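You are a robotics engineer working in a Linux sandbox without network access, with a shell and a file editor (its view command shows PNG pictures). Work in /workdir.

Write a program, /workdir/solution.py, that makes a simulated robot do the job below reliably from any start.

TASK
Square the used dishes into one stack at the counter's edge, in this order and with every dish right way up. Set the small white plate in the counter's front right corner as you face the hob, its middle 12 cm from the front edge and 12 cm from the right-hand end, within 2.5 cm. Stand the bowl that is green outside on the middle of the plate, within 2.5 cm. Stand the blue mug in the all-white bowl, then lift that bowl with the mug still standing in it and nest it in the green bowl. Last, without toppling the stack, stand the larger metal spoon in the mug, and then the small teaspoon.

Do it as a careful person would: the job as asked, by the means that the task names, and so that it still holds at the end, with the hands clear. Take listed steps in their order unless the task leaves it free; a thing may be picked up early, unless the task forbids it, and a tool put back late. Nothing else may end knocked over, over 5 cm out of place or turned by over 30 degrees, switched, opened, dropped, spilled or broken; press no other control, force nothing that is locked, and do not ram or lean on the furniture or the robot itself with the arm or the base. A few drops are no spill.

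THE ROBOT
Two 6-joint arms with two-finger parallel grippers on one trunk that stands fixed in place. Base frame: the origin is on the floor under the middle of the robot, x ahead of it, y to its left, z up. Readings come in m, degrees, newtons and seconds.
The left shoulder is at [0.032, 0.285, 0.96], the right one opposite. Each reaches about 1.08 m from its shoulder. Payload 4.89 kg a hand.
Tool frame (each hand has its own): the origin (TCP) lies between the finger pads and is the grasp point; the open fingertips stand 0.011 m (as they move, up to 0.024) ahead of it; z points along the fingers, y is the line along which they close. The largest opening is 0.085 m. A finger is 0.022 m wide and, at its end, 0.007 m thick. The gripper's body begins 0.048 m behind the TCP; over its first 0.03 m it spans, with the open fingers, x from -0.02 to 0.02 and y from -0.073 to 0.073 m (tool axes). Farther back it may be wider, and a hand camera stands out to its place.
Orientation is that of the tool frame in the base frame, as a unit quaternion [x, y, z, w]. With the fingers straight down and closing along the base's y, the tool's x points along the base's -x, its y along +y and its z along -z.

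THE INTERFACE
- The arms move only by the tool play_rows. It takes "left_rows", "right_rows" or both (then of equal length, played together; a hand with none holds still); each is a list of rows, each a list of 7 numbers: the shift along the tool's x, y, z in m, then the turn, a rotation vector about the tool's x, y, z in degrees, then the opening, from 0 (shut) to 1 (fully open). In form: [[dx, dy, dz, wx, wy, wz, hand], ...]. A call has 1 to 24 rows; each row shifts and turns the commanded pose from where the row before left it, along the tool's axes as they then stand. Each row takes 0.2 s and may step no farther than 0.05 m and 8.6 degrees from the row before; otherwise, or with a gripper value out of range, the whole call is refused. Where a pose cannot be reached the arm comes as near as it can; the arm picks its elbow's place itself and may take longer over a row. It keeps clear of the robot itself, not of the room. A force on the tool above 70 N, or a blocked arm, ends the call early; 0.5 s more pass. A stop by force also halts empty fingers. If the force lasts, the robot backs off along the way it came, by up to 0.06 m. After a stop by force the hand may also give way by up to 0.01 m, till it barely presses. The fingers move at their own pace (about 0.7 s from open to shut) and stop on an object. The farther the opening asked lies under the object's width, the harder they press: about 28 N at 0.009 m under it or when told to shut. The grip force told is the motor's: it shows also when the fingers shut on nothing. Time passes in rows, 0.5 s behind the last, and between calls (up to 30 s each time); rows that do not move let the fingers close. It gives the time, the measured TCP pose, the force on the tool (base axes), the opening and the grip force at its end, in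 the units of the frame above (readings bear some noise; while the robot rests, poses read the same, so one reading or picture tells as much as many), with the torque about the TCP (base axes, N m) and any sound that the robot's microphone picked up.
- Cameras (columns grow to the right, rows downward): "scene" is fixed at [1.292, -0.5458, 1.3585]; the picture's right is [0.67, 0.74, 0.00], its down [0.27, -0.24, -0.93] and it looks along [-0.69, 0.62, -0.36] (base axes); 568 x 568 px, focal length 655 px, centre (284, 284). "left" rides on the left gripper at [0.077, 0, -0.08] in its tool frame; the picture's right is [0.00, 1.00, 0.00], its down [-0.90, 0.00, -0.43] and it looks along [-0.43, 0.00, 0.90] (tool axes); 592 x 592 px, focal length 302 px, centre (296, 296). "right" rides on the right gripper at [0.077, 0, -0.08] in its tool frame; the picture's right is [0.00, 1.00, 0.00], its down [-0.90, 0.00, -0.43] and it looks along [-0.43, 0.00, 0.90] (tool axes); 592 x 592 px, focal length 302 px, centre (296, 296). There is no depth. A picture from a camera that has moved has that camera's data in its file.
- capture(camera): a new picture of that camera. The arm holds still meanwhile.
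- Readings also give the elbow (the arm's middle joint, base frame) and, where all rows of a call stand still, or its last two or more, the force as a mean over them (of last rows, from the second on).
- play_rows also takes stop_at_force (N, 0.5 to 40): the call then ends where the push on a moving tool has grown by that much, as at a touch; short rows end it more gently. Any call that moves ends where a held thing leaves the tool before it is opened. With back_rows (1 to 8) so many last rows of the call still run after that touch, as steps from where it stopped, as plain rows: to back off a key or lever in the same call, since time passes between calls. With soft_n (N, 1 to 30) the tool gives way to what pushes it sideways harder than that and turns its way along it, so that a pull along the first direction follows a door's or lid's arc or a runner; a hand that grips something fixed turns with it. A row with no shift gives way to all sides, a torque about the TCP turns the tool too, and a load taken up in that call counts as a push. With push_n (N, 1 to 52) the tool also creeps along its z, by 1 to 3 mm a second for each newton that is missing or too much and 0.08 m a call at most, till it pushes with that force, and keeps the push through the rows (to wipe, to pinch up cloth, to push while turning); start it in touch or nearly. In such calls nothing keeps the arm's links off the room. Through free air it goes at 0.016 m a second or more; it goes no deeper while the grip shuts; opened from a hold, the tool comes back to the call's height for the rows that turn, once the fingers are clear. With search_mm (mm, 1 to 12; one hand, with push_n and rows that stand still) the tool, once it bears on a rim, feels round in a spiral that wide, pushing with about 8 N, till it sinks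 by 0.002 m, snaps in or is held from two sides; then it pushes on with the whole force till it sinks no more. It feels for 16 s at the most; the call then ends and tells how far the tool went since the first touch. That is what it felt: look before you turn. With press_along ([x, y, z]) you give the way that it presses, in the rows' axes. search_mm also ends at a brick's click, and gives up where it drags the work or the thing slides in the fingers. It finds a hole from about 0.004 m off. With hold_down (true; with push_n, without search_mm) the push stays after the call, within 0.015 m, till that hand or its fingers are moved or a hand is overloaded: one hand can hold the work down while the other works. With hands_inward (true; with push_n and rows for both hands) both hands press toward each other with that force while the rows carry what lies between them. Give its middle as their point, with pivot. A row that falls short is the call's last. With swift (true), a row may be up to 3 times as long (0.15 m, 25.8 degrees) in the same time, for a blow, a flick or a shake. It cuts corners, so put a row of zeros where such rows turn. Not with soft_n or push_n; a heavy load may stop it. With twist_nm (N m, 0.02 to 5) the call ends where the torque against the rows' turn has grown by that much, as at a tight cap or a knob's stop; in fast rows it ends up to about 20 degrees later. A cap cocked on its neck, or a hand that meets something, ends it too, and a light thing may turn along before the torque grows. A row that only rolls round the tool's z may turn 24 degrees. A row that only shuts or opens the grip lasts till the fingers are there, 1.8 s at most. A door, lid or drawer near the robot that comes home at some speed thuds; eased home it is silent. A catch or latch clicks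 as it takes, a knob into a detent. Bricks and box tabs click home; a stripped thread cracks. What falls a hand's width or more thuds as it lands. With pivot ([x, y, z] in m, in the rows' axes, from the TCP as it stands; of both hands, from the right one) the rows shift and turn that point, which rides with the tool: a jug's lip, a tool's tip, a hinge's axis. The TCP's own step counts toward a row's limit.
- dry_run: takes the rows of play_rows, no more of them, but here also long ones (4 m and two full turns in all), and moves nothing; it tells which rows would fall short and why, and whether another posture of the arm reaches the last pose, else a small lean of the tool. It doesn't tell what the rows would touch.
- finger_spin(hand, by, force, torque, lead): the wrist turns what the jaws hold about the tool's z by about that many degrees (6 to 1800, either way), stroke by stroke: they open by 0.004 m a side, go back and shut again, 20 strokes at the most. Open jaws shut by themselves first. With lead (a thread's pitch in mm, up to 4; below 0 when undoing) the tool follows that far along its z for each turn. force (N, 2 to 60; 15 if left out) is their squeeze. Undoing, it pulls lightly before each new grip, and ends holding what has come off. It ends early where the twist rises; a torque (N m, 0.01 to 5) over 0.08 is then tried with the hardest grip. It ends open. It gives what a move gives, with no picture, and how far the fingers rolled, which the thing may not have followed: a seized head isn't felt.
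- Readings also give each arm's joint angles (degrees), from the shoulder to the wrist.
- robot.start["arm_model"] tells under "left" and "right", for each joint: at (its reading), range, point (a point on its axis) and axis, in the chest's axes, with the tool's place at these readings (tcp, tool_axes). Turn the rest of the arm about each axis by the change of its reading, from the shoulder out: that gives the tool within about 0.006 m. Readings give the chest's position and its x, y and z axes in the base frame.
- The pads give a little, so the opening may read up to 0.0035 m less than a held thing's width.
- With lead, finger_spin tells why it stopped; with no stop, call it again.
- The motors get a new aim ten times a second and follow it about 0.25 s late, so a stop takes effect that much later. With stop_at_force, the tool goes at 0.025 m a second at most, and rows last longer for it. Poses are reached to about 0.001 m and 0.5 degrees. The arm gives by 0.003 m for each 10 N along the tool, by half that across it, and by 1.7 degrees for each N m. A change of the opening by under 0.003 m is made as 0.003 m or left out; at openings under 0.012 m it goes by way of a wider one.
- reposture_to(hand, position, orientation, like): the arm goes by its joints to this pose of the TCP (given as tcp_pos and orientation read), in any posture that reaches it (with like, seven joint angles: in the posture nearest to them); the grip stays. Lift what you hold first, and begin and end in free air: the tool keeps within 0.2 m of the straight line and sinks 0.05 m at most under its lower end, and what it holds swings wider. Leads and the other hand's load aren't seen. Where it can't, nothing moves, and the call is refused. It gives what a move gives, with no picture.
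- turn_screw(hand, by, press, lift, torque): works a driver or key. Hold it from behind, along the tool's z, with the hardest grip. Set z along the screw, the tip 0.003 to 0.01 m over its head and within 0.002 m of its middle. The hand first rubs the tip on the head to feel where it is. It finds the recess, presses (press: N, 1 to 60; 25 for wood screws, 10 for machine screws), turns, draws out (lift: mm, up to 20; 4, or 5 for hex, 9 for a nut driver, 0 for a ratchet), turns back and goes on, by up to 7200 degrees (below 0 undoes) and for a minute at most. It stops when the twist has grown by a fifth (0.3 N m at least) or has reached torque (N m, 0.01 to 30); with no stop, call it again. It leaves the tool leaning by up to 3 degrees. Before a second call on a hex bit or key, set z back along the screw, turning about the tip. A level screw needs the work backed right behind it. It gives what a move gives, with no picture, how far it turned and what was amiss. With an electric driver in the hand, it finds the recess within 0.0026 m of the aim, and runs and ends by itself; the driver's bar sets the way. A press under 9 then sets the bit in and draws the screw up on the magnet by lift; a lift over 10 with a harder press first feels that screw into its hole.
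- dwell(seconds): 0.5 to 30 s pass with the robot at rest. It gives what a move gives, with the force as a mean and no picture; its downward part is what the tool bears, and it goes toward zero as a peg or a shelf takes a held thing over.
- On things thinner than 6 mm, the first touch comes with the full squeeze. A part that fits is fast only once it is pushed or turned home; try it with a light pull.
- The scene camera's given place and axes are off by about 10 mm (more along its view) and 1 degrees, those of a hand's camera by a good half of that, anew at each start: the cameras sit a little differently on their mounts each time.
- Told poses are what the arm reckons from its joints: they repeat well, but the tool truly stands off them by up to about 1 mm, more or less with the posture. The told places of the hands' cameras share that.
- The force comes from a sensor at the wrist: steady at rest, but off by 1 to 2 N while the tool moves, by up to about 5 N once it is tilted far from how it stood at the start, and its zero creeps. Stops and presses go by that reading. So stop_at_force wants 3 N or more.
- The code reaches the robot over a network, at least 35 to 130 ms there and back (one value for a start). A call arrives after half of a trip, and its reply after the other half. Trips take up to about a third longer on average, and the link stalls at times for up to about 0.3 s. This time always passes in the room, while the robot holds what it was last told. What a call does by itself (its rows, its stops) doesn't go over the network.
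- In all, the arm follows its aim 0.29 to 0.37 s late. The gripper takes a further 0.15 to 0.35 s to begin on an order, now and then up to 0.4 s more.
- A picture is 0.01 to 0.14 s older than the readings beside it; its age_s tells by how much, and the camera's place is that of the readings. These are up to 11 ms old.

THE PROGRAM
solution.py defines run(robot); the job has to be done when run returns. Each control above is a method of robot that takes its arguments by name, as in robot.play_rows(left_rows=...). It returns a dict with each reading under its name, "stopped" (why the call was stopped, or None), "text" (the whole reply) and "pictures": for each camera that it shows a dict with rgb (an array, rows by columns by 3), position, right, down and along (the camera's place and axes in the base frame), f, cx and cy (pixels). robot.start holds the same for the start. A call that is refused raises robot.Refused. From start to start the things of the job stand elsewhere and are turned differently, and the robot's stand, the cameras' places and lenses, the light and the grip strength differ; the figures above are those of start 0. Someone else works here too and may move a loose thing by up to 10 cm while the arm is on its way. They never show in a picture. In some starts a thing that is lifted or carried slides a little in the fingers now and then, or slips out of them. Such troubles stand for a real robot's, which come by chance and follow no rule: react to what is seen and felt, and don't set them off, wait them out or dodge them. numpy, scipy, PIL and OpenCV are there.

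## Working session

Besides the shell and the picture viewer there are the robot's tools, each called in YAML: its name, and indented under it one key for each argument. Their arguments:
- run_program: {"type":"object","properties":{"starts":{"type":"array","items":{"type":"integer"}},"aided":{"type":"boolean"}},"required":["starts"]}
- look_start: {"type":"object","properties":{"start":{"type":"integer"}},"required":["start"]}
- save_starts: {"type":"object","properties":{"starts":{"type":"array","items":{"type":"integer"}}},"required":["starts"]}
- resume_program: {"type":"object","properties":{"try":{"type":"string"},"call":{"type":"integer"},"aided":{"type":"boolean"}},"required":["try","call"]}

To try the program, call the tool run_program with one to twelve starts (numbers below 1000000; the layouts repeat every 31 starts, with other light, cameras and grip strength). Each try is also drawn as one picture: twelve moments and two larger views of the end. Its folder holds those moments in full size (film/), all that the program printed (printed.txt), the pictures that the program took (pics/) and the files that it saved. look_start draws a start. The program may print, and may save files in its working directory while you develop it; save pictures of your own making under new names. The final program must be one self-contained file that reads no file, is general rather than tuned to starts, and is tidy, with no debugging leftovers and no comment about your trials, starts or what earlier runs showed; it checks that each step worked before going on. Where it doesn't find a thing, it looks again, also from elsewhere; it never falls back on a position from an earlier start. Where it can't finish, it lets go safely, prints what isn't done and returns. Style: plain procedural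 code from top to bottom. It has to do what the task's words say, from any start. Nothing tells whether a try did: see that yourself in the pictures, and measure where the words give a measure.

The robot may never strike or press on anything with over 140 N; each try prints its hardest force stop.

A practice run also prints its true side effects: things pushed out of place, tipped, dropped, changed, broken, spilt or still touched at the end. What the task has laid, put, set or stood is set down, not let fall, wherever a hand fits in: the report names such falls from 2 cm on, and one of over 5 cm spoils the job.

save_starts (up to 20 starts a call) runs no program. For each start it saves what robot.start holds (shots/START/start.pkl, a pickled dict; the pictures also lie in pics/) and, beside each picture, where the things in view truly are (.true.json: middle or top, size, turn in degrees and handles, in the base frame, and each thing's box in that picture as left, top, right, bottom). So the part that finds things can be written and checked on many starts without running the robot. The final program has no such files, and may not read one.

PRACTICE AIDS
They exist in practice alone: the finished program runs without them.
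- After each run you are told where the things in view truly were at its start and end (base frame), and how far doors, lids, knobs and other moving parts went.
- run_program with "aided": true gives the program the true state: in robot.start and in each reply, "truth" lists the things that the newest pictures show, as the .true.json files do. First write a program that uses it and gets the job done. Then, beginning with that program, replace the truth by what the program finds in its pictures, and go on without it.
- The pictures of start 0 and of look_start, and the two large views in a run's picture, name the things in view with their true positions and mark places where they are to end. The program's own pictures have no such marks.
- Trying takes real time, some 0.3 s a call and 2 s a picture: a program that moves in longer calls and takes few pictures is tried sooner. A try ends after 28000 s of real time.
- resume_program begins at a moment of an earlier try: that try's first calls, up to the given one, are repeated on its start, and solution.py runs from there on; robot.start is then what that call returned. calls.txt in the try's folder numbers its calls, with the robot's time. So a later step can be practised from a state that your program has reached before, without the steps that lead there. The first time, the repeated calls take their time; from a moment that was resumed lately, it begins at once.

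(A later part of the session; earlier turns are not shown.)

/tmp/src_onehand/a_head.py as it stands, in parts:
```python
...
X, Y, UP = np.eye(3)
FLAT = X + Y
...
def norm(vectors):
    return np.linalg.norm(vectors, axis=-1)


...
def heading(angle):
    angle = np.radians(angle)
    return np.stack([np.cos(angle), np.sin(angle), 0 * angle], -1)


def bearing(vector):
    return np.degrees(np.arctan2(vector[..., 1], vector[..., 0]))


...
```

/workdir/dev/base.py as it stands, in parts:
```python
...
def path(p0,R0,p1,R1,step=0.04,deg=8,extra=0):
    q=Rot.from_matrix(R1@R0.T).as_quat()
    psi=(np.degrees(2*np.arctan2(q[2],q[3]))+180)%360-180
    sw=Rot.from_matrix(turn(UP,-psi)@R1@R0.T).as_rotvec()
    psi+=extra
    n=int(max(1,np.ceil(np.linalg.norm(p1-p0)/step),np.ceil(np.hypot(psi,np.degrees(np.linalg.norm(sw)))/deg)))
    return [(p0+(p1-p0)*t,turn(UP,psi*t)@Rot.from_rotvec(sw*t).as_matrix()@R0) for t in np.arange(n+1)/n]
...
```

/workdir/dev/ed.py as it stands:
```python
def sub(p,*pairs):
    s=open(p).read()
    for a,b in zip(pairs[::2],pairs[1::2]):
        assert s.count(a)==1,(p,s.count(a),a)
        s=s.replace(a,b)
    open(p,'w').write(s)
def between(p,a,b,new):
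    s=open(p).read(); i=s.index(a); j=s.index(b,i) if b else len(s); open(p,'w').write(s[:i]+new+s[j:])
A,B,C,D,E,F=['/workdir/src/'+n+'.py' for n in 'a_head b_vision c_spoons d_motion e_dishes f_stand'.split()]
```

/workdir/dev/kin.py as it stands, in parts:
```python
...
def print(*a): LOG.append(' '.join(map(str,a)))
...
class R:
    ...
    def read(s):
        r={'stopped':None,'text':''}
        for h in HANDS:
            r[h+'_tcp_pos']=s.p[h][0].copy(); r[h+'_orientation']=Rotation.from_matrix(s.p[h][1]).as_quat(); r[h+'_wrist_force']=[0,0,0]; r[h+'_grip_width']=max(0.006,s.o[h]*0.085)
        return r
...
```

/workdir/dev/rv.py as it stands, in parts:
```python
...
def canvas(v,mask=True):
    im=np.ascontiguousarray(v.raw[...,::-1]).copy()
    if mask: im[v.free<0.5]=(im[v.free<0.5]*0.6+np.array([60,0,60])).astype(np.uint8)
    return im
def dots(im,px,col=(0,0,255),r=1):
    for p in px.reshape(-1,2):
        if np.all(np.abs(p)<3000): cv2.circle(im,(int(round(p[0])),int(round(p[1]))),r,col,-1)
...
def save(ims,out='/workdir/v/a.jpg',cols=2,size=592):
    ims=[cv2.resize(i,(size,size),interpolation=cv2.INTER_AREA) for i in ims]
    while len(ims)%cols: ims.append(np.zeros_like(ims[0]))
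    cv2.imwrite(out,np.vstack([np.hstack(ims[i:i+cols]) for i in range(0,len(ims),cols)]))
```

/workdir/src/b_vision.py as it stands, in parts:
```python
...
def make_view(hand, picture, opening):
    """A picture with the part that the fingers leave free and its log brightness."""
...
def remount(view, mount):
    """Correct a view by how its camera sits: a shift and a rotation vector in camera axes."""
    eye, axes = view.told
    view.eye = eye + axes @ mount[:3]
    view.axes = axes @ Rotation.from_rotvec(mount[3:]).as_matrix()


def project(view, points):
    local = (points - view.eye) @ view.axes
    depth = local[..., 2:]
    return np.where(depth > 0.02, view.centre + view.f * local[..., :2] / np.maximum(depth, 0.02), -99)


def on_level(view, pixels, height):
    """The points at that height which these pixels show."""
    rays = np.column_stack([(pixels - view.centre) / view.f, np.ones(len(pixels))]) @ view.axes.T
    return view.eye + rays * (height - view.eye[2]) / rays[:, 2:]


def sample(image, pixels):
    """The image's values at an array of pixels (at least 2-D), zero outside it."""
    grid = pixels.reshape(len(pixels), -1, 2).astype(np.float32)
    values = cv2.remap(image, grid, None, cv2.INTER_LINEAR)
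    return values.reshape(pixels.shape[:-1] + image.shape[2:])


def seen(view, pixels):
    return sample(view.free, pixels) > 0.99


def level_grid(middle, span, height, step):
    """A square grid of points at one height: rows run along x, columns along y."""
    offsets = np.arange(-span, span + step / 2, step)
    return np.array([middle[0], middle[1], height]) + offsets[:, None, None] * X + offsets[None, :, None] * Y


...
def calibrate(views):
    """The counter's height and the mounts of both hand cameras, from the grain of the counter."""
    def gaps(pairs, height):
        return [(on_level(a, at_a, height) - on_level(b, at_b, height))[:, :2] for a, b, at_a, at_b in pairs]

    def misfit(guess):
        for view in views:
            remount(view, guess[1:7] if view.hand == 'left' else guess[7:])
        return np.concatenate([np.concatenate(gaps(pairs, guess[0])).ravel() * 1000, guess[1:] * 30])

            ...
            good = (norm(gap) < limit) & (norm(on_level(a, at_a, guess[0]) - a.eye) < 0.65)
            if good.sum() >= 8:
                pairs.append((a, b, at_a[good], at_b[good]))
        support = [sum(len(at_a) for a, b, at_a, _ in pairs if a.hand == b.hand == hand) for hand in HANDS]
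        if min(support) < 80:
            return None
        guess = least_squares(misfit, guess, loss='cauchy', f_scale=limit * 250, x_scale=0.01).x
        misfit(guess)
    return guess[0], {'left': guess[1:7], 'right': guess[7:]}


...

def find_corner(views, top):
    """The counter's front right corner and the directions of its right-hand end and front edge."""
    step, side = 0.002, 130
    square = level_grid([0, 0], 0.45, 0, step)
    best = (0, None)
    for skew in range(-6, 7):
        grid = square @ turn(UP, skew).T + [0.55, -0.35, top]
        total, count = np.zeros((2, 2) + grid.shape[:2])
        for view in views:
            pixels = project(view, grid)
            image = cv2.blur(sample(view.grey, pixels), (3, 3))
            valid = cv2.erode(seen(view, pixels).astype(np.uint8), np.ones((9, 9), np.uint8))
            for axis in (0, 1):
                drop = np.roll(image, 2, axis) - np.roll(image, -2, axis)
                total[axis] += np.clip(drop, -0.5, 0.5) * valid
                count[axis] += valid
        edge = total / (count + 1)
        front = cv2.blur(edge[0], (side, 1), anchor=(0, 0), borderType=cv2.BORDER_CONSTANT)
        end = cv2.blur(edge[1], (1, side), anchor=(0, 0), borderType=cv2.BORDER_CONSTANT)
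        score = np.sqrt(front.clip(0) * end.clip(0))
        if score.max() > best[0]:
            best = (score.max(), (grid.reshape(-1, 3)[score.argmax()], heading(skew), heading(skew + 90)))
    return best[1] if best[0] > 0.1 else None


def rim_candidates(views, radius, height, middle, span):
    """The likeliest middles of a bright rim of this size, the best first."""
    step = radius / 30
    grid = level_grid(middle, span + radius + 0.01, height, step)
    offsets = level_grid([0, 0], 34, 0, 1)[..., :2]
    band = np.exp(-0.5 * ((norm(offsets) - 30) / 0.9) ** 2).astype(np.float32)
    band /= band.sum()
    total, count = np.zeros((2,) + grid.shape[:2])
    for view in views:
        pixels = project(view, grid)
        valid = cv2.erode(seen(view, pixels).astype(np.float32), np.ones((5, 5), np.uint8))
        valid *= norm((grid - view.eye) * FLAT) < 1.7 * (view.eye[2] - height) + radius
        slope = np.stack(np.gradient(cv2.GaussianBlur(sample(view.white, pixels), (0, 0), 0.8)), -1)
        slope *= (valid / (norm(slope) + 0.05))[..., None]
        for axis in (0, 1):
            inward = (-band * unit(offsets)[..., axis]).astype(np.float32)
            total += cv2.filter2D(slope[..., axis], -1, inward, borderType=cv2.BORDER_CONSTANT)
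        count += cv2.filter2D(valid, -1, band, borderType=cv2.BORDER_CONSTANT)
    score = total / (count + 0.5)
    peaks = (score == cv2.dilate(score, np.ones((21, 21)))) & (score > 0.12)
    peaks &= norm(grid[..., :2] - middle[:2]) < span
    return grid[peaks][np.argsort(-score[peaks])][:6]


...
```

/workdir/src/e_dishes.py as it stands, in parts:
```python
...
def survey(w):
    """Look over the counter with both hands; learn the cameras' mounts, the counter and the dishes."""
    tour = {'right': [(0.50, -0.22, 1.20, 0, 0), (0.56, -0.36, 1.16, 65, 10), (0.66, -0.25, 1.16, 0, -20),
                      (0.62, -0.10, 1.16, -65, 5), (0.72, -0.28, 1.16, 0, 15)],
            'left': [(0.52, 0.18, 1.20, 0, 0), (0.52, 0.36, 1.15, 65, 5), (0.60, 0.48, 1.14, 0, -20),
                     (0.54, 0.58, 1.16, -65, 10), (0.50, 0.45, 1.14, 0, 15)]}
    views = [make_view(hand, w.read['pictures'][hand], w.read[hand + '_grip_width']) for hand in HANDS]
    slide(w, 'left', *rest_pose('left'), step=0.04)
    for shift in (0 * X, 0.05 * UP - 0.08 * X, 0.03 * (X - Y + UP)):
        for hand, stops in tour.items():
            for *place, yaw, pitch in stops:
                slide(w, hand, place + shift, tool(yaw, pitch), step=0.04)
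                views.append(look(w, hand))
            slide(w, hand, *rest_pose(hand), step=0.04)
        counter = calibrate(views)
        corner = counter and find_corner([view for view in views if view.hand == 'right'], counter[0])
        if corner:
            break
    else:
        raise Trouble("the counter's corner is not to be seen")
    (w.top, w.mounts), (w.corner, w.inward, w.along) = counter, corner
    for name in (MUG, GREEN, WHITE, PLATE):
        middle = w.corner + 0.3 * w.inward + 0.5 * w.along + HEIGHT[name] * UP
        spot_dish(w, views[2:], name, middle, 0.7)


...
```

run_program:
  starts: [20,21,22,23,24,25]

```text
start 20: the program ran to its end; ended at 364 s after 143 calls; force stops 0; side effects: none; picture: runs/040_start20/film.png
truly, at the start (base frame, m): side plate middle [0.48, -0.104, 0.92], turned 88.0 degrees; counter front strip top [0.535, 0.7, 0.91], turned -90.0 degrees; scrap bowl middle [0.7, 0.14, 0.944], turned -90.0 degrees; mug middle [0.73, -0.27, 0.957], turned 126.0 degrees; cereal bowl middle [0.5, 0.13, 0.944], turned 14.0 degrees; spoon middle [0.563, 0.605, 0.919], turned 151.0 degrees; teaspoon middle [0.525, 0.431, 0.917], turned -122.0 degrees; front right knob middle [0.71, 0.4, 0.93], turned to 0.0 degrees (shut 0.0, open 240.0)
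truly, at the end (base frame, m): side plate middle [0.52, -0.278, 0.92], turned 87.0 degrees; counter front strip top [0.535, 0.7, 0.91], turned -90.0 degrees; scrap bowl middle [0.518, -0.279, 0.95], turned -89.0 degrees; mug middle [0.507, -0.277, 1.0], turned 155.0 degrees; cereal bowl middle [0.52, -0.282, 0.975], turned 15.0 degrees; spoon middle [0.542, -0.307, 1.031], turned 134.0 degrees; teaspoon middle [0.517, -0.317, 1.025], turned 104.0 degrees; back left knob middle [0.71, 0.89, 0.93], turned to 0.0 degrees (shut 0.0, open 240.0); warming knob middle [0.71, 0.7, 0.93], turned to 0.0 degrees (shut 0.0, open 240.0)
truly, parts that move: front right knob turns from 0 (shut) to 240 (open) degrees: 0 at the start, 0 to 0 on the way, 0 at the end; back right knob turns from 0 (shut) to 240 (open) degrees: 0 at the start, 0 to 0 on the way, 0 at the end; oven temperature dial turns from 0 (shut) to 260 (open) degrees: 0 at the start, 0 to 0 on the way, 0 at the end; warming knob turns from 0 (shut) to 240 (open) degrees: 0 at the start, 0 to 0 on the way, 0 at the end; back left knob turns from 0 (shut) to 240 (open) degrees: 0 at the start, 0 to 0 on the way, 0 at the end; top utensil unit drawer slides from 0 (shut) to 475 (open) mm: 0 at the start, 0 to 0 on the way, 0 at the end; second utensil unit drawer slides from 0 (shut) to 475 (open) mm: 0 at the start, 0 to 0 on the way, 0 at the end; oven mode dial turns from 0 (shut) to 270 (open) degrees: 0 at the start, 0 to 0 on the way, 0 at the end
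The stack stands in the corner with both spoons in the mug.

start 21: the program ran to its end; ended at 364 s after 149 calls; force stops 0; side effects: none; picture: runs/040_start21/film.png
truly, at the start (base frame, m): side plate middle [0.586, -0.181, 0.92], turned -80.0 degrees; counter front strip top [0.585, 0.65, 0.91], turned -90.0 degrees; scrap bowl middle [0.75, 0.09, 0.944], turned -90.0 degrees; mug middle [0.868, -0.361, 0.957], turned 174.0 degrees; cereal bowl middle [0.565, 0.15, 0.944], turned -90.0 degrees; spoon middle [0.555, 0.515, 0.919], turned -52.0 degrees; teaspoon middle [0.539, 0.325, 0.917], turned 98.0 degrees
truly, at the end (base frame, m): side plate middle [0.568, -0.326, 0.92], turned -80.0 degrees; counter front strip top [0.585, 0.65, 0.91], turned -90.0 degrees; scrap bowl middle [0.568, -0.325, 0.95], turned -91.0 degrees; mug middle [0.556, -0.324, 1.0], turned 169.0 degrees; cereal bowl middle [0.569, -0.325, 0.975], turned -90.0 degrees; spoon middle [0.599, -0.341, 1.032], turned 150.0 degrees; teaspoon middle [0.576, -0.361, 1.025], turned 99.0 degrees
truly, parts that move: front right knob turns from 0 (shut) to 240 (open) degrees: 0 at the start, 0 to 0 on the way, 0 at the end; back right knob turns from 0 (shut) to 240 (open) degrees: 0 at the start, 0 to 0 on the way, 0 at the end; oven temperature dial turns from 0 (shut) to 260 (open) degrees: 0 at the start, 0 to 0 on the way, 0 at the end; warming knob turns from 0 (shut) to 240 (open) degrees: 0 at the start, 0 to 0 on the way, 0 at the end; back left knob turns from 0 (shut) to 240 (open) degrees: 0 at the start, 0 to 0 on the way, 0 at the end; store cupboard door turns from 0 (shut) to 108 (open) degrees: 0 at the start, 0 to 0 on the way, 0 at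 the end; top utensil unit drawer slides from 0 (shut) to 475 (open) mm: 0 at the start, 0 to 0 on the way, 0 at the end; second utensil unit drawer slides from 0 (shut) to 475 (open) mm: 0 at the start, 0 to 0 on the way, 0 at the end
The stack stands in the corner with both spoons in the mug.

start 22: the program ran to its end; ended at 398 s after 163 calls; force stops 0; side effects: none; picture: runs/040_start22/film.png
truly, at the start (base frame, m): side plate middle [0.438, -0.224, 0.92], turned 86.0 degrees; counter front strip top [0.485, 0.65, 0.91], turned -90.0 degrees; scrap bowl middle [0.661, 0.106, 0.944], turned 177.0 degrees; mug middle [0.771, -0.34, 0.957], turned 83.0 degrees; cereal bowl middle [0.429, 0.096, 0.944], turned 95.0 degrees; spoon middle [0.423, 0.468, 0.919], turned -146.0 degrees; teaspoon middle [0.624, 0.238, 0.917], turned -162.0 degrees; spoon rest middle [0.765, -0.165, 0.924], turned 3.0 degrees
truly, at the end (base frame, m): side plate middle [0.472, -0.324, 0.92], turned 84.0 degrees; counter front strip top [0.485, 0.65, 0.91], turned -90.0 degrees; scrap bowl middle [0.473, -0.322, 0.95], turned 175.0 degrees; mug middle [0.486, -0.32, 1.002], turned 35.0 degrees; cereal bowl middle [0.474, -0.322, 0.975], turned 96.0 degrees; spoon middle [0.471, -0.368, 1.035], turned 98.0 degrees; teaspoon middle [0.499, -0.354, 1.023], turned 123.0 degrees; back left knob middle [0.66, 0.84, 0.93], turned to 0.0 degrees (shut 0.0, open 240.0); front left knob middle [0.66, 0.95, 0.93], turned to 0.0 degrees (shut 0.0, open 240.0); warming knob middle [0.66, 0.65, 0.93], turned to 0.0 degrees (shut 0.0, open 240.0)
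truly, parts that move: back left knob turns from 0 (shut) to 240 (open) degrees: 0 at the start, 0 to 0 on the way, 0 at the end; front left knob turns from 0 (shut) to 240 (open) degrees: 0 at the start, 0 to 0 on the way, 0 at the end; warming knob turns from 0 (shut) to 240 (open) degrees: 0 at the start, 0 to 0 on the way, 0 at the end; front right knob turns from 0 (shut) to 240 (open) degrees: 0 at the start, 0 to 0 on the way, 0 at the end; back right knob turns from 0 (shut) to 240 (open) degrees: 0 at the start, 0 to 0 on the way, 0 at the end; top utensil unit drawer slides from 0 (shut) to 475 (open) mm: 0 at the start, 0 to 0 on the way, 0 at the end; oven temperature dial turns from 0 (shut) to 260 (open) degrees: 0 at the start, 0 to 0 on the way, 0 at the end; oven door turns from 0 (shut) to 88 (open) degrees: -0 at the start, -0 to -0 on the way, -0 at the end
The stack stands in the corner with both spoons in the mug.

start 23: the program ran to its end; ended at 359 s after 144 calls; force stops 0; side effects: none; picture: runs/040_start23/film.png
truly, at the start (base frame, m): side plate middle [0.491, -0.051, 0.92], turned -96.0 degrees; counter front strip top [0.535, 0.65, 0.91], turned -90.0 degrees; scrap bowl middle [0.711, 0.143, 0.944], turned -89.0 degrees; mug middle [0.749, -0.334, 0.957], turned -59.0 degrees; cereal bowl middle [0.515, 0.15, 0.944], turned -90.0 degrees; spoon middle [0.612, 0.55, 0.919], turned 105.0 degrees; teaspoon middle [0.535, 0.29, 0.917], turned -90.0 degrees
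truly, at the end (base frame, m): side plate middle [0.521, -0.326, 0.92], turned -97.0 degrees; counter front strip top [0.535, 0.65, 0.91], turned -90.0 degrees; scrap bowl middle [0.52, -0.325, 0.95], turned -89.0 degrees; mug middle [0.532, -0.331, 1.001], turned -27.0 degrees; cereal bowl middle [0.522, -0.323, 0.975], turned -90.0 degrees; spoon middle [0.54, -0.338, 1.037], turned 133.0 degrees; teaspoon middle [0.512, -0.355, 1.028], turned 88.0 degrees
truly, parts that move: back left knob turns from 0 (shut) to 240 (open) degrees: 0 at the start, 0 to 0 on the way, 0 at the end; front right knob turns from 0 (shut) to 240 (open) degrees: 0 at the start, 0 to 0 on the way, 0 at the end; back right knob turns from 0 (shut) to 240 (open) degrees: 0 at the start, 0 to 0 on the way, 0 at the end; top utensil unit drawer slides from 0 (shut) to 475 (open) mm: 0 at the start, 0 to 0 on the way, 0 at the end; oven temperature dial turns from 0 (shut) to 260 (open) degrees: 0 at the start, 0 to 0 on the way, 0 at the end; warming knob turns from 0 (shut) to 240 (open) degrees: 0 at the start, 0 to 0 on the way, 0 at the end; store cupboard door turns from 0 (shut) to 108 (open) degrees: 0 at the start, 0 to 0 on the way, 0 at the end; second utensil unit drawer slides from 0 (shut) to 475 (open) mm: 0 at the start, 0 to 0 on the way, 0 at the end
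The stack stands in the corner with both spoons in the mug.

start 24: the program ran to its end; ended at 358 s after 143 calls; force stops 0; side effects: none; picture: runs/040_start24/film.png
truly, at the start (base frame, m): side plate middle [0.626, -0.003, 0.92], turned 8.0 degrees; counter front strip top [0.585, 0.75, 0.91], turned -90.0 degrees; scrap bowl middle [0.747, 0.269, 0.944], turned -97.0 degrees; mug middle [0.901, -0.198, 0.957], turned -85.0 degrees; cereal bowl middle [0.565, 0.25, 0.944], turned -90.0 degrees; spoon middle [0.646, 0.545, 0.919], turned 36.0 degrees; teaspoon middle [0.59, 0.424, 0.917], turned -170.0 degrees
truly, at the end (base frame, m): side plate middle [0.57, -0.228, 0.92], turned 8.0 degrees; counter front strip top [0.585, 0.75, 0.91], turned -90.0 degrees; scrap bowl middle [0.569, -0.228, 0.95], turned -98.0 degrees; mug middle [0.581, -0.234, 1.002], turned -12.0 degrees; cereal bowl middle [0.57, -0.228, 0.975], turned -90.0 degrees; spoon middle [0.586, -0.251, 1.035], turned 144.0 degrees; teaspoon middle [0.557, -0.266, 1.024], turned 74.0 degrees; oven temperature dial middle [0.443, 0.58, 0.816], turned to 0.0 degrees (shut 0.0, open 260.0)
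truly, parts that move: front right knob turns from 0 (shut) to 240 (open) degrees: 0 at the start, 0 to 0 on the way, 0 at the end; back right knob turns from 0 (shut) to 240 (open) degrees: 0 at the start, 0 to 0 on the way, 0 at the end; oven temperature dial turns from 0 (shut) to 260 (open) degrees: 0 at the start, 0 to 0 on the way, 0 at the end; warming knob turns from 0 (shut) to 240 (open) degrees: 0 at the start, 0 to 0 on the way, 0 at the end; top utensil unit drawer slides from 0 (shut) to 475 (open) mm: 0 at the start, 0 to 0 on the way, 0 at the end; store cupboard door turns from 0 (shut) to 108 (open) degrees: 0 at the start, 0 to 0 on the way, 0 at the end; second utensil unit drawer slides from 0 (shut) to 475 (open) mm: 0 at the start, 0 to 0 on the way, 0 at the end; back left knob turns from 0 (shut) to 240 (open) degrees: 0 at the start, 0 to 0 on the way, 0 at the end
The stack stands in the corner with both spoons in the mug.

start 25: the program ran to its end; ended at 389 s after 160 calls; force stops 0; side effects: none; picture: runs/040_start25/film.png
truly, at the start (base frame, m): side plate middle [0.501, -0.11, 0.92], turned 178.0 degrees; counter front strip top [0.535, 0.65, 0.91], turned -90.0 degrees; scrap bowl middle [0.7, 0.09, 0.944], turned -90.0 degrees; mug middle [0.699, -0.318, 0.957], turned 71.0 degrees; cereal bowl middle [0.498, 0.153, 0.944], turned -163.0 degrees; spoon middle [0.57, 0.389, 0.919], turned -98.0 degrees; teaspoon middle [0.482, 0.385, 0.917], turned 71.0 degrees; front right knob middle [0.71, 0.35, 0.93], turned to 0.0 degrees (shut 0.0, open 240.0)
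truly, at the end (base frame, m): side plate middle [0.523, -0.33, 0.92], turned 179.0 degrees; counter front strip top [0.535, 0.65, 0.91], turned -90.0 degrees; scrap bowl middle [0.522, -0.329, 0.95], turned -90.0 degrees; mug middle [0.535, -0.325, 1.001], turned 24.0 degrees; cereal bowl middle [0.522, -0.327, 0.975], turned -160.0 degrees; spoon middle [0.546, -0.352, 1.035], turned 143.0 degrees; teaspoon middle [0.518, -0.366, 1.024], turned 99.0 degrees; back left knob middle [0.71, 0.84, 0.93], turned to 0.0 degrees (shut 0.0, open 240.0)
truly, parts that move: front right knob turns from 0 (shut) to 240 (open) degrees: 0 at the start, 0 to 0 on the way, 0 at the end; back left knob turns from 0 (shut) to 240 (open) degrees: 0 at the start, 0 to 0 on the way, 0 at the end; back right knob turns from 0 (shut) to 240 (open) degrees: 0 at the start, 0 to 0 on the way, 0 at the end; top utensil unit drawer slides from 0 (shut) to 475 (open) mm: 0 at the start, 0 to 0 on the way, 0 at the end; oven temperature dial turns from 0 (shut) to 260 (open) degrees: 0 at the start, 0 to 0 on the way, 0 at the end; warming knob turns from 0 (shut) to 240 (open) degrees: 0 at the start, 0 to 0 on the way, 0 at the end; oven mode dial turns from 0 (shut) to 270 (open) degrees: 0 at the start, 0 to 0 on the way, 0 at the end
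Trouble: the plate slipped out of the fingers.
The stack stands in the corner with both spoons in the mug.
```

run_program:
  starts: [26,27,28,29,30]

```text
start 26: the program ran to its end; ended at 793 s after 335 calls; force stops 0; side effects: stock pot was pushed out of place; picture: runs/041_start26/film.png
truly, at the start (base frame, m): side plate middle [0.545, -0.197, 0.92], turned -99.0 degrees; counter front strip top [0.585, 0.7, 0.91], turned -90.0 degrees; scrap bowl middle [0.747, 0.254, 0.944], turned -94.0 degrees; mug middle [0.952, -0.271, 0.957], turned -39.0 degrees; cereal bowl middle [0.538, 0.153, 0.944], turned 80.0 degrees; spoon middle [0.639, 0.554, 0.919], turned 15.0 degrees; teaspoon middle [0.532, 0.388, 0.917], turned -143.0 degrees
truly, at the end (base frame, m): side plate middle [0.769, -0.275, 0.92], turned -98.0 degrees; counter front strip top [0.585, 0.7, 0.91], turned -90.0 degrees; scrap bowl middle [0.769, -0.274, 0.95], turned -93.0 degrees; mug middle [0.78, -0.27, 1.0], turned 14.0 degrees; cereal bowl middle [0.767, -0.273, 0.975], turned 130.0 degrees; spoon middle [0.774, -0.301, 1.035], turned 126.0 degrees; teaspoon middle [0.532, 0.388, 0.917], turned -143.0 degrees
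truly, parts that move: front right knob turns from 0 (shut) to 240 (open) degrees: 0 at the start, 0 to 0 on the way, 0 at the end; back right knob turns from 0 (shut) to 240 (open) degrees: 0 at the start, 0 to 0.3 on the way, 0.3 at the end; oven temperature dial turns from 0 (shut) to 260 (open) degrees: 0 at the start, 0 to 0 on the way, 0 at the end; top utensil unit drawer slides from 0 (shut) to 475 (open) mm: 0 at the start, 0 to 0 on the way, 0 at the end; warming knob turns from 0 (shut) to 240 (open) degrees: 0 at the start, 0 to 0 on the way, 0 at the end; back left knob turns from 0 (shut) to 240 (open) degrees: 0 at the start, 0 to 0 on the way, 0 at the end; store cupboard door turns from 0 (shut) to 108 (open) degrees: 0 at the start, 0 to 0 on the way, 0 at the end; second utensil unit drawer slides from 0 (shut) to 475 (open) mm: 0 at the start, 0 to 0 on the way, 0 at the end
Trouble: the left arm fell short.
Trouble: the left arm fell short.
Trouble: the left arm fell short.
Trouble: the teaspoon is nowhere to be seen.
Trouble: the teaspoon is nowhere to be seen.
Trouble: the teaspoon is nowhere to be seen.
Trouble: the teaspoon is nowhere to be seen.
Trouble: the teaspoon is nowhere to be seen.
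Not done: the teaspoon in the mug.

start 27: the program ran to its end; ended at 358 s after 144 calls; force stops 0; side effects: none; picture: runs/041_start27/film.png
truly, at the start (base frame, m): side plate middle [0.526, -0.095, 0.92], turned 8.0 degrees; counter front strip top [0.485, 0.7, 0.91], turned -90.0 degrees; scrap bowl middle [0.65, 0.14, 0.944], turned -90.0 degrees; mug middle [0.86, -0.344, 0.957], turned -100.0 degrees; cereal bowl middle [0.465, 0.2, 0.944], turned -90.0 degrees; spoon middle [0.488, 0.564, 0.919], turned 67.0 degrees; teaspoon middle [0.442, 0.366, 0.917], turned 40.0 degrees; front right knob middle [0.66, 0.4, 0.93], turned to 0.0 degrees (shut 0.0, open 240.0)
truly, at the end (base frame, m): side plate middle [0.47, -0.277, 0.92], turned 8.0 degrees; counter front strip top [0.485, 0.7, 0.91], turned -90.0 degrees; scrap bowl middle [0.468, -0.276, 0.95], turned -89.0 degrees; mug middle [0.459, -0.285, 1.001], turned -147.0 degrees; cereal bowl middle [0.468, -0.276, 0.975], turned -90.0 degrees; spoon middle [0.476, -0.306, 1.033], turned 86.0 degrees; teaspoon middle [0.504, -0.293, 1.024], turned 139.0 degrees; warming knob middle [0.66, 0.7, 0.93], turned to 0.0 degrees (shut 0.0, open 240.0)
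truly, parts that move: front right knob turns from 0 (shut) to 240 (open) degrees: 0 at the start, 0 to 0 on the way, 0 at the end; warming knob turns from 0 (shut) to 240 (open) degrees: 0 at the start, 0 to 0 on the way, 0 at the end; back right knob turns from 0 (shut) to 240 (open) degrees: 0 at the start, 0 to 0 on the way, 0 at the end; back left knob turns from 0 (shut) to 240 (open) degrees: 0 at the start, 0 to 0 on the way, 0 at the end; front left knob turns from 0 (shut) to 240 (open) degrees: 0 at the start, 0 to 0 on the way, 0 at the end; oven mode dial turns from 0 (shut) to 270 (open) degrees: 0 at the start, 0 to 0 on the way, 0 at the end; oven temperature dial turns from 0 (shut) to 260 (open) degrees: 0 at the start, 0 to 0 on the way, 0 at the end
The stack stands in the corner with both spoons in the mug.

start 28: the program ran to its end; ended at 390 s after 161 calls; force stops 0; side effects: none; picture: runs/041_start28/film.png
truly, at the start (base frame, m): side plate middle [0.572, -0.086, 0.92], turned 168.0 degrees; counter front strip top [0.535, 0.7, 0.91], turned -90.0 degrees; scrap bowl middle [0.7, 0.14, 0.944], turned -90.0 degrees; mug middle [0.835, -0.261, 0.957], turned 97.0 degrees; cereal bowl middle [0.479, 0.207, 0.944], turned -169.0 degrees; spoon middle [0.69, 0.263, 0.919], turned -172.0 degrees; teaspoon middle [0.46, 0.41, 0.917], turned 55.0 degrees
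truly, at the end (base frame, m): side plate middle [0.521, -0.277, 0.92], turned 169.0 degrees; counter front strip top [0.535, 0.7, 0.91], turned -90.0 degrees; scrap bowl middle [0.521, -0.276, 0.95], turned -90.0 degrees; mug middle [0.509, -0.267, 1.0], turned 150.0 degrees; cereal bowl middle [0.521, -0.273, 0.975], turned -170.0 degrees; spoon middle [0.554, -0.28, 1.032], turned 165.0 degrees; teaspoon middle [0.539, -0.306, 1.025], turned 133.0 degrees; oven mode dial middle [0.393, 0.87, 0.816], turned to 0.0 degrees (shut 0.0, open 270.0); back left knob middle [0.71, 0.89, 0.93], turned to 0.0 degrees (shut 0.0, open 240.0)
truly, parts that move: oven mode dial turns from 0 (shut) to 270 (open) degrees: 0 at the start, 0 to 0 on the way, 0 at the end; front right knob turns from 0 (shut) to 240 (open) degrees: 0 at the start, 0 to 0 on the way, 0 at the end; top utensil unit drawer slides from 0 (shut) to 475 (open) mm: 0 at the start, 0 to 0 on the way, 0 at the end; back right knob turns from 0 (shut) to 240 (open) degrees: 0 at the start, 0 to 0 on the way, 0 at the end; oven temperature dial turns from 0 (shut) to 260 (open) degrees: 0 at the start, 0 to 0 on the way, 0 at the end; warming knob turns from 0 (shut) to 240 (open) degrees: 0 at the start, 0 to 0 on the way, 0 at the end; back left knob turns from 0 (shut) to 240 (open) degrees: 0 at the start, 0 to 0 on the way, 0 at the end; store cupboard door turns from 0 (shut) to 108 (open) degrees: 0 at the start, 0 to 0 on the way, 0 at the end
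The stack stands in the corner with both spoons in the mug.

start 29: the program ran to its end; ended at 390 s after 161 calls; force stops 0; side effects: none; picture: runs/041_start29/film.png
truly, at the start (base frame, m): side plate middle [0.535, 0.03, 0.92], turned -90.0 degrees; counter front strip top [0.535, 0.75, 0.91], turned -90.0 degrees; scrap bowl middle [0.71, 0.306, 0.944], turned -97.0 degrees; mug middle [0.826, -0.274, 0.957], turned -34.0 degrees; cereal bowl middle [0.515, 0.25, 0.944], turned -90.0 degrees; spoon middle [0.521, 0.642, 0.919], turned -61.0 degrees; teaspoon middle [0.46, 0.44, 0.917], turned -10.0 degrees; front right knob middle [0.71, 0.45, 0.93], turned to 0.0 degrees (shut 0.0, open 240.0)
truly, at the end (base frame, m): side plate middle [0.521, -0.224, 0.92], turned -90.0 degrees; counter front strip top [0.535, 0.75, 0.91], turned -90.0 degrees; scrap bowl middle [0.521, -0.223, 0.95], turned -100.0 degrees; mug middle [0.534, -0.226, 1.001], turned -5.0 degrees; cereal bowl middle [0.523, -0.222, 0.975], turned -90.0 degrees; spoon middle [0.543, -0.228, 1.037], turned 179.0 degrees; teaspoon middle [0.529, -0.257, 1.025], turned 102.0 degrees; oven temperature dial middle [0.393, 0.58, 0.816], turned to 0.0 degrees (shut 0.0, open 260.0); warming knob middle [0.71, 0.75, 0.93], turned to 0.0 degrees (shut 0.0, open 240.0)
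truly, parts that move: front right knob turns from 0 (shut) to 240 (open) degrees: 0 at the start, 0 to 0 on the way, 0 at the end; oven temperature dial turns from 0 (shut) to 260 (open) degrees: 0 at the start, 0 to 0 on the way, 0 at the end; warming knob turns from 0 (shut) to 240 (open) degrees: 0 at the start, 0 to 0 on the way, 0 at the end; top utensil unit drawer slides from 0 (shut) to 475 (open) mm: 0 at the start, 0 to 0 on the way, 0 at the end; back right knob turns from 0 (shut) to 240 (open) degrees: 0 at the start, 0 to 0 on the way, 0 at the end; oven mode dial turns from 0 (shut) to 270 (open) degrees: 0 at the start, 0 to 0 on the way, 0 at the end; back left knob turns from 0 (shut) to 240 (open) degrees: 0 at the start, 0 to 0 on the way, 0 at the end; front left knob turns from 0 (shut) to 240 (open) degrees: 0 at the start, 0 to 0 on the way, 0 at the end
Trouble: the large spoon slipped out of the fingers.
The stack stands in the corner with both spoons in the mug.

start 30: the program ran to its end; ended at 360 s after 146 calls; force stops 0; side effects: none; picture: runs/041_start30/film.png
truly, at the start (base frame, m): side plate middle [0.476, 0.028, 0.92], turned 90.0 degrees; counter front strip top [0.535, 0.75, 0.91], turned -90.0 degrees; scrap bowl middle [0.69, 0.225, 0.944], turned 0.0 degrees; mug middle [0.878, -0.223, 0.957], turned 132.0 degrees; cereal bowl middle [0.515, 0.25, 0.944], turned -90.0 degrees; spoon middle [0.603, 0.49, 0.919], turned -118.0 degrees; teaspoon middle [0.496, 0.525, 0.917], turned -78.0 degrees; front right knob middle [0.71, 0.45, 0.93], turned to 0.0 degrees (shut 0.0, open 240.0)
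truly, at the end (base frame, m): side plate middle [0.52, -0.226, 0.92], turned 75.0 degrees; counter front strip top [0.535, 0.75, 0.91], turned -90.0 degrees; scrap bowl middle [0.519, -0.225, 0.95], turned -1.0 degrees; mug middle [0.508, -0.22, 1.001], turned 147.0 degrees; cereal bowl middle [0.52, -0.225, 0.975], turned -91.0 degrees; spoon middle [0.531, -0.26, 1.032], turned 110.0 degrees; teaspoon middle [0.504, -0.257, 1.025], turned 63.0 degrees; warming knob middle [0.71, 0.75, 0.93], turned to 0.0 degrees (shut 0.0, open 240.0)
truly, parts that move: front right knob turns from 0 (shut) to 240 (open) degrees: 0 at the start, 0 to 0 on the way, 0 at the end; oven temperature dial turns from 0 (shut) to 260 (open) degrees: 0 at the start, 0 to 0 on the way, 0 at the end; warming knob turns from 0 (shut) to 240 (open) degrees: 0 at the start, 0 to 0 on the way, 0 at the end; back right knob turns from 0 (shut) to 240 (open) degrees: 0 at the start, 0 to 0 on the way, 0 at the end; second utensil unit drawer slides from 0 (shut) to 475 (open) mm: 0 at the start, 0 to 0 on the way, 0 at the end; top utensil unit drawer slides from 0 (shut) to 475 (open) mm: 0 at the start, 0 to 0 on the way, 0 at the end; back left knob turns from 0 (shut) to 240 (open) degrees: 0 at the start, 0 to 0 on the way, 0 at the end
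The stack stands in the corner with both spoons in the mug.
```

View /workdir/runs/041_start26/film.png

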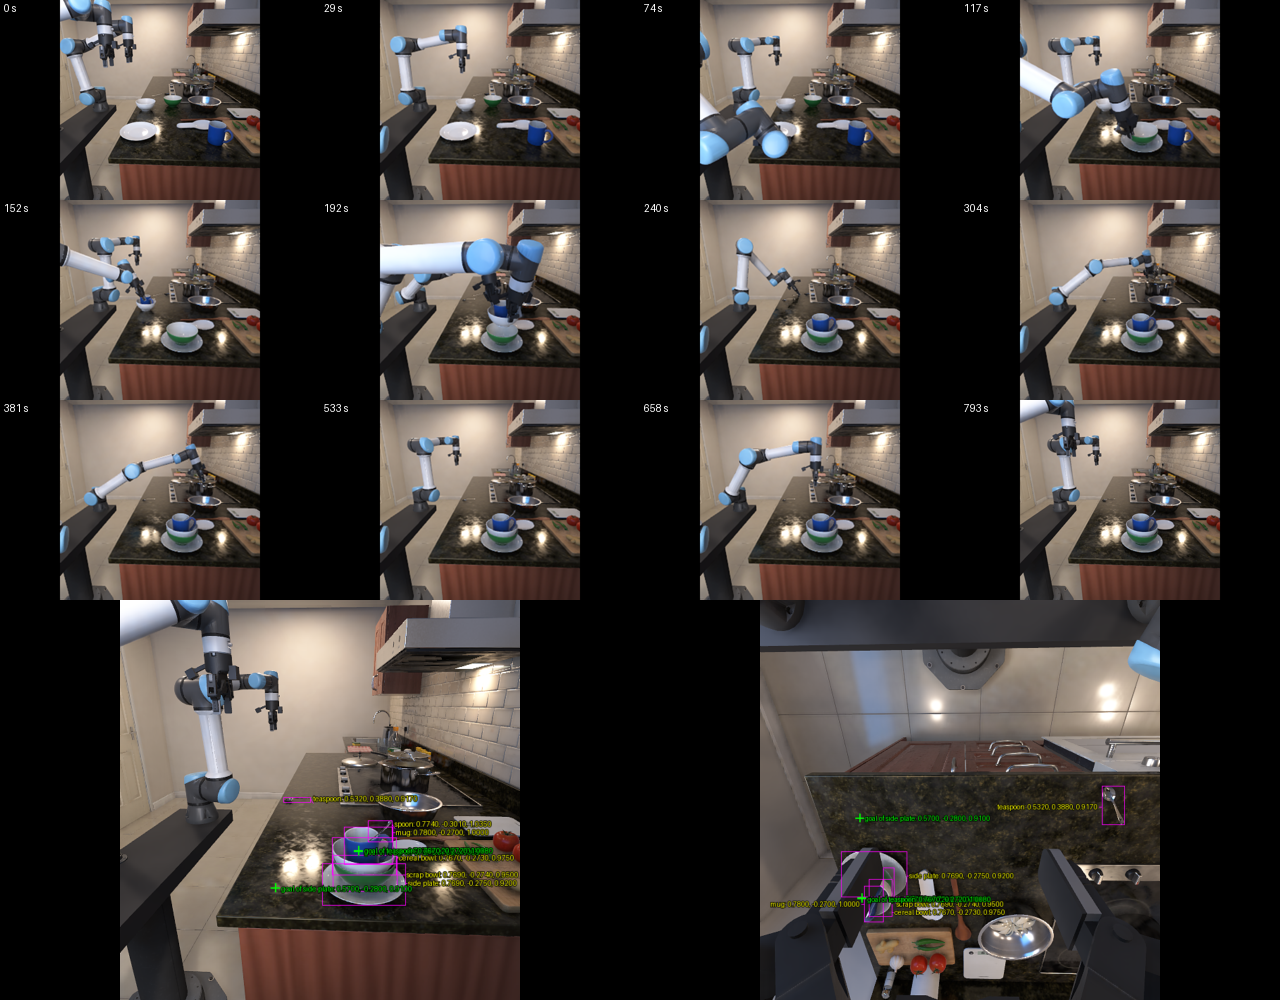

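```bash
cd /workdir && ls runs/041_start26 runs/041_start26/pics | head -50; cat runs/041_start26/pics/$(ls runs/041_start26/pics | grep json | sed -n 5p); sed -n 1,30p runs/041_start26/calls.txt | cut -c1-150; ls dev
```

```text
runs/041_start26:
calls.txt
film
film.png
pics
printed.txt
solution.py

runs/041_start26/pics:
000_left.json
000_left.png
000_right.json
000_right.png
000_scene.json
000_scene.png
004_right.json
004_right.png
006_right.json
006_right.png
009_right.json
009_right.png
011_right.json
011_right.png
014_right.json
014_right.png
018_left.json
018_left.png
020_left.json
020_left.png
023_left.json
023_left.png
025_left.json
025_left.png
028_left.json
028_left.png
032_right.json
032_right.png
034_right.json
034_right.png
046_right.json
046_right.png
049_right.json
049_right.png
051_right.json
051_right.png
060_right.json
060_right.png
066_right.json
066_right.png
069_right.json
{"position": [0.5221, -0.4404, 1.2261], "right": [-0.9071, 0.4211, -0.0024], "down": [0.3413, 0.7385, 0.5815], "along": [0.2466, 0.5267, -0.8135], "f": 301.9, "cx": 296.0, "cy": 296.0, "age_s": 0.039}1 4.4 s play_rows
2 6.6 s play_rows
3 6.7 s capture
4 9.8 s play_rows
5 9.9 s capture
6 13.2 s play_rows
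7 13.2 s capture
8 16.6 s play_rows
9 16.7 s capture
10 19.8 s play_rows
11 19.9 s capture
12 24.4 s play_rows
13 28.8 s play_rows
14 28.9 s capture
15 32.0 s play_rows
16 32.1 s capture
17 35.4 s play_rows
18 35.4 s capture
19 38.7 s play_rows
20 38.8 s capture
21 41.9 s play_rows
22 42.0 s capture
23 45.3 s play_rows
24 68.4 s play_rows
25 68.5 s capture
26 72.0 s play_rows
27 72.0 s capture
28 74.3 s play_rows
29 76.0 s play_rows
30 78.0 s play_rows
base.py
cal.pkl
cal0.py
e1.py
e10.py
e2.py
e3.py
e4.py
e5.py
e6.py
e7.py
e8.py
e9.py
ed.py
exp.py
exp1.py
final_v1.py
gs.py
hs.pkl
hs.py
ht.py
kin.py
load.py
mk.sh
mont.py
res.py
rv.py
s1.py
s2.py
s3.py
s4.py
s5.py
s6.py
s7.py
s8.py
sum.sh
t1.py
t2.py
t3.py
t4.py
t5.py
t6.py
t7.py
t8.py
t9.py
wrap.py
x1.py
x2.py
```

```bash
cd /workdir && cat > dev/cv.py <<'E'
"""survey views of every run, calibrated, cached"""
exec(open('/workdir/dev/rv.py').read())
import json
def survey_views(d):
    fs=sorted(glob.glob(d+'/pics/*.png'))
    fs=[f for f in fs if 'scene' not in f][:12]
    views=[]
    for f in fs:
        pic=json.load(open(f[:-4]+'.json')); pic['rgb']=cv2.imread(f)[...,::-1]
        v=make_view('left' if 'left' in f else 'right',pic,0.0853); v.raw=pic['rgb']; views.append(v)
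    return views
def calibrated(d):
    views=survey_views(d); c='/workdir/dev/calib/'+os.path.basename(d)+'.pkl'
    os.makedirs('/workdir/dev/calib',exist_ok=True)
    if not os.path.exists(c): pickle.dump(calibrate(views),open(c,'wb'))
    top,mounts=pickle.load(open(c,'rb'))
    for v in views: remount(v,mounts[v.hand])
    return views,top
E
cat > /tmp/c.py <<'E'
exec(open('/workdir/dev/cv.py').read())
views,top=calibrated('/workdir/runs/041_start26')
R=[v for v in views if v.hand=='right']
c=find_corner(R,top); print(top,c[0]*1000,bearing(c[1]))
ims=[]
for v in R:
    im=canvas(v); s=np.linspace(0,0.26,30)[:,None]
    dots(im,project(v,np.vstack([c[0]+s*c[1],c[0]+s*c[2]])),r=2); ims.append(im)
save(ims,cols=3,size=400)
E
python3 /tmp/c.py
```

```text
0.9105560750095619 [ 650.  -398.   910.6] 0.0
```

View /workdir/v/a.jpg

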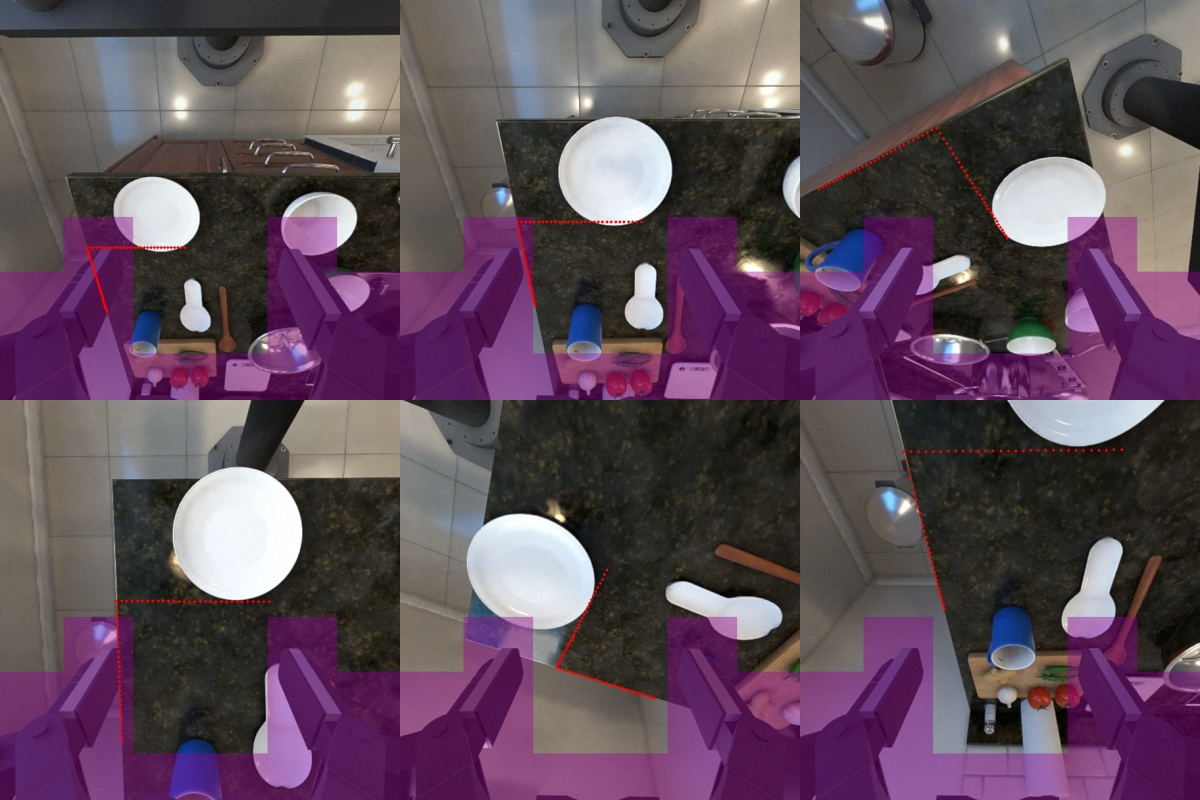

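```bash
cd /workdir && python3 - <<'E'
exec(open('/workdir/dev/ed.py').read())
sub(B,'''    """The counter's height and the mounts of both hand cameras, from the grain of the counter."""''',
'''    """The counter's height, the mounts of both hand cameras and points on the counter, all from its grain."""''')
sub(B,'''    return guess[0], {'left': guess[1:7], 'right': guess[7:]}
''','''    grain = np.concatenate([on_level(a, at_a, guess[0]) for a, _, at_a, _ in pairs])
    return guess[0], {'left': guess[1:7], 'right': guess[7:]}, grain
''')
s=open(B).read()
i,j=s.index('def find_corner'),s.index('def rim_candidates')
s=s[:i]+'''def find_corner(views, top, grain):
    """The counter's front right corner and the directions of its right-hand end and front edge, or None.

    Both edges are long, straight steps down to the dark of the counter, just beyond where its grain ends.
    """
    step = 0.002
    grid = level_grid([0.8, 0], 0.7, top, step)
    total, count = np.zeros((2, 2) + grid.shape[:2])
    for view in views:
        pixels = project(view, grid)
        image = cv2.blur(sample(view.grey, pixels), (3, 3))
        valid = cv2.erode(seen(view, pixels).astype(np.uint8), np.ones((9, 9), np.uint8))
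        valid *= norm((grid - view.eye) * FLAT) < 1.7 * (view.eye[2] - top)
        for axis in (0, 1):
            drop = np.roll(image, 2, axis) - np.roll(image, -2, axis)
            total[axis] += np.clip(drop, -0.5, 0.5) * valid
            count[axis] += valid
    drops = total / (count + 0.5)
    edges = (drops - np.abs(drops[::-1])).clip(0) * step / 0.5
    fits = []
    for skew in np.arange(-6, 6.1, 0.5):
        inward, along = normals = heading(np.array([skew, skew + 90]))
        corner, lengths = top * UP, []
        for normal, edge in zip(normals, edges):
            offsets = np.percentile(grain @ normal, 1) + np.arange(-0.12, 0.01, step)
            votes = np.histogram(grid @ normal, offsets, weights=edge)[0]
            votes = np.convolve(votes - np.median(votes), np.ones(3) / 3, 'same')
            corner = corner + (offsets[votes.argmax()] + step / 2) * normal
            lengths.append(votes.max())
        fits.append((lengths, (corner, inward, along)))
    lengths, found = max(fits, key=lambda fit: sum(fit[0]))
    if DEV: return found, lengths, [np.percentile((grain - found[0]) @ n, [0.1, 1, 3]) for n in found[1:]]
    return found if min(lengths) > 0.1 else None


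'''+s[j:]
open(B,'w').write(s)
sub(E,'''        corner = counter and find_corner([view for view in views if view.hand == 'right'], counter[0])
''','''        corner = counter and find_corner(views, counter[0], counter[2])
''')
sub(E,"(w.top, w.mounts), (w.corner, w.inward, w.along) = counter, corner","(w.top, w.mounts, _), (w.corner, w.inward, w.along) = counter, corner")
E
rm -rf dev/calib; sed -i 's/top,mounts=pickle.load/top,mounts,grain=pickle.load/; s/return views,top$/return views,top,grain/' dev/cv.py
cat > dev/ct.py <<'E'
exec(open('/workdir/dev/cv.py').read())
import time
DEV=1
cv2.setNumThreads(1)
dirs={}
for d in sorted(glob.glob('/workdir/runs/0*_start*')):
    n=int(os.path.basename(d)[:3])
    if n>=18 and os.path.exists(d+'/pics/028_left.png') and os.path.exists(d+'/pics/004_right.png'): dirs[int(d.split('start')[1])]=d
ks=sorted(dirs,key=lambda k:(k%31,k))
ks=[int(x) for x in sys.argv[2:]] or ks[int(sys.argv[1])::2]
for k in ks:
    views,top,grain=calibrated(dirs[k]); t=time.time()
    (c,i,a),L,P=find_corner(views,top,grain)
    g=c+0.12*(i+a)-0.12; r=np.round(g/0.05)*0.05
    print('%2d %3d'%(k%31,k),(r[:2]*100).round().astype(int),'err',(g-r)[:2]*1000,'skew %.1f'%bearing(i),'len',np.array(L)*100,'grain',len(grain),P[0]*1000,P[1]*1000,'%.1fs'%(time.time()-t),flush=True)
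E
python3 dev/ct.py 0 26 22 62
```

```text
26  26 [ 45 -40] err [-0.4  1.8] skew 0.0 len [55.8 44.6] grain 5113 [ 6.5 11.  18.3] [ 6.7 25.  46.6] 1.4s
22  22 [ 35 -45] err [2.8 1.6] skew 0.0 len [53.6 43.6] grain 7027 [ 3.3 13.  28.4] [ 4.5 23.  40.3] 2.1s
 0  62 [ 45 -40] err [-0.7  1.8] skew 0.0 len [51.  47.4] grain 3485 [ 8.9 13.  18.9] [ 9.3 21.  37.7] 2.0s
```

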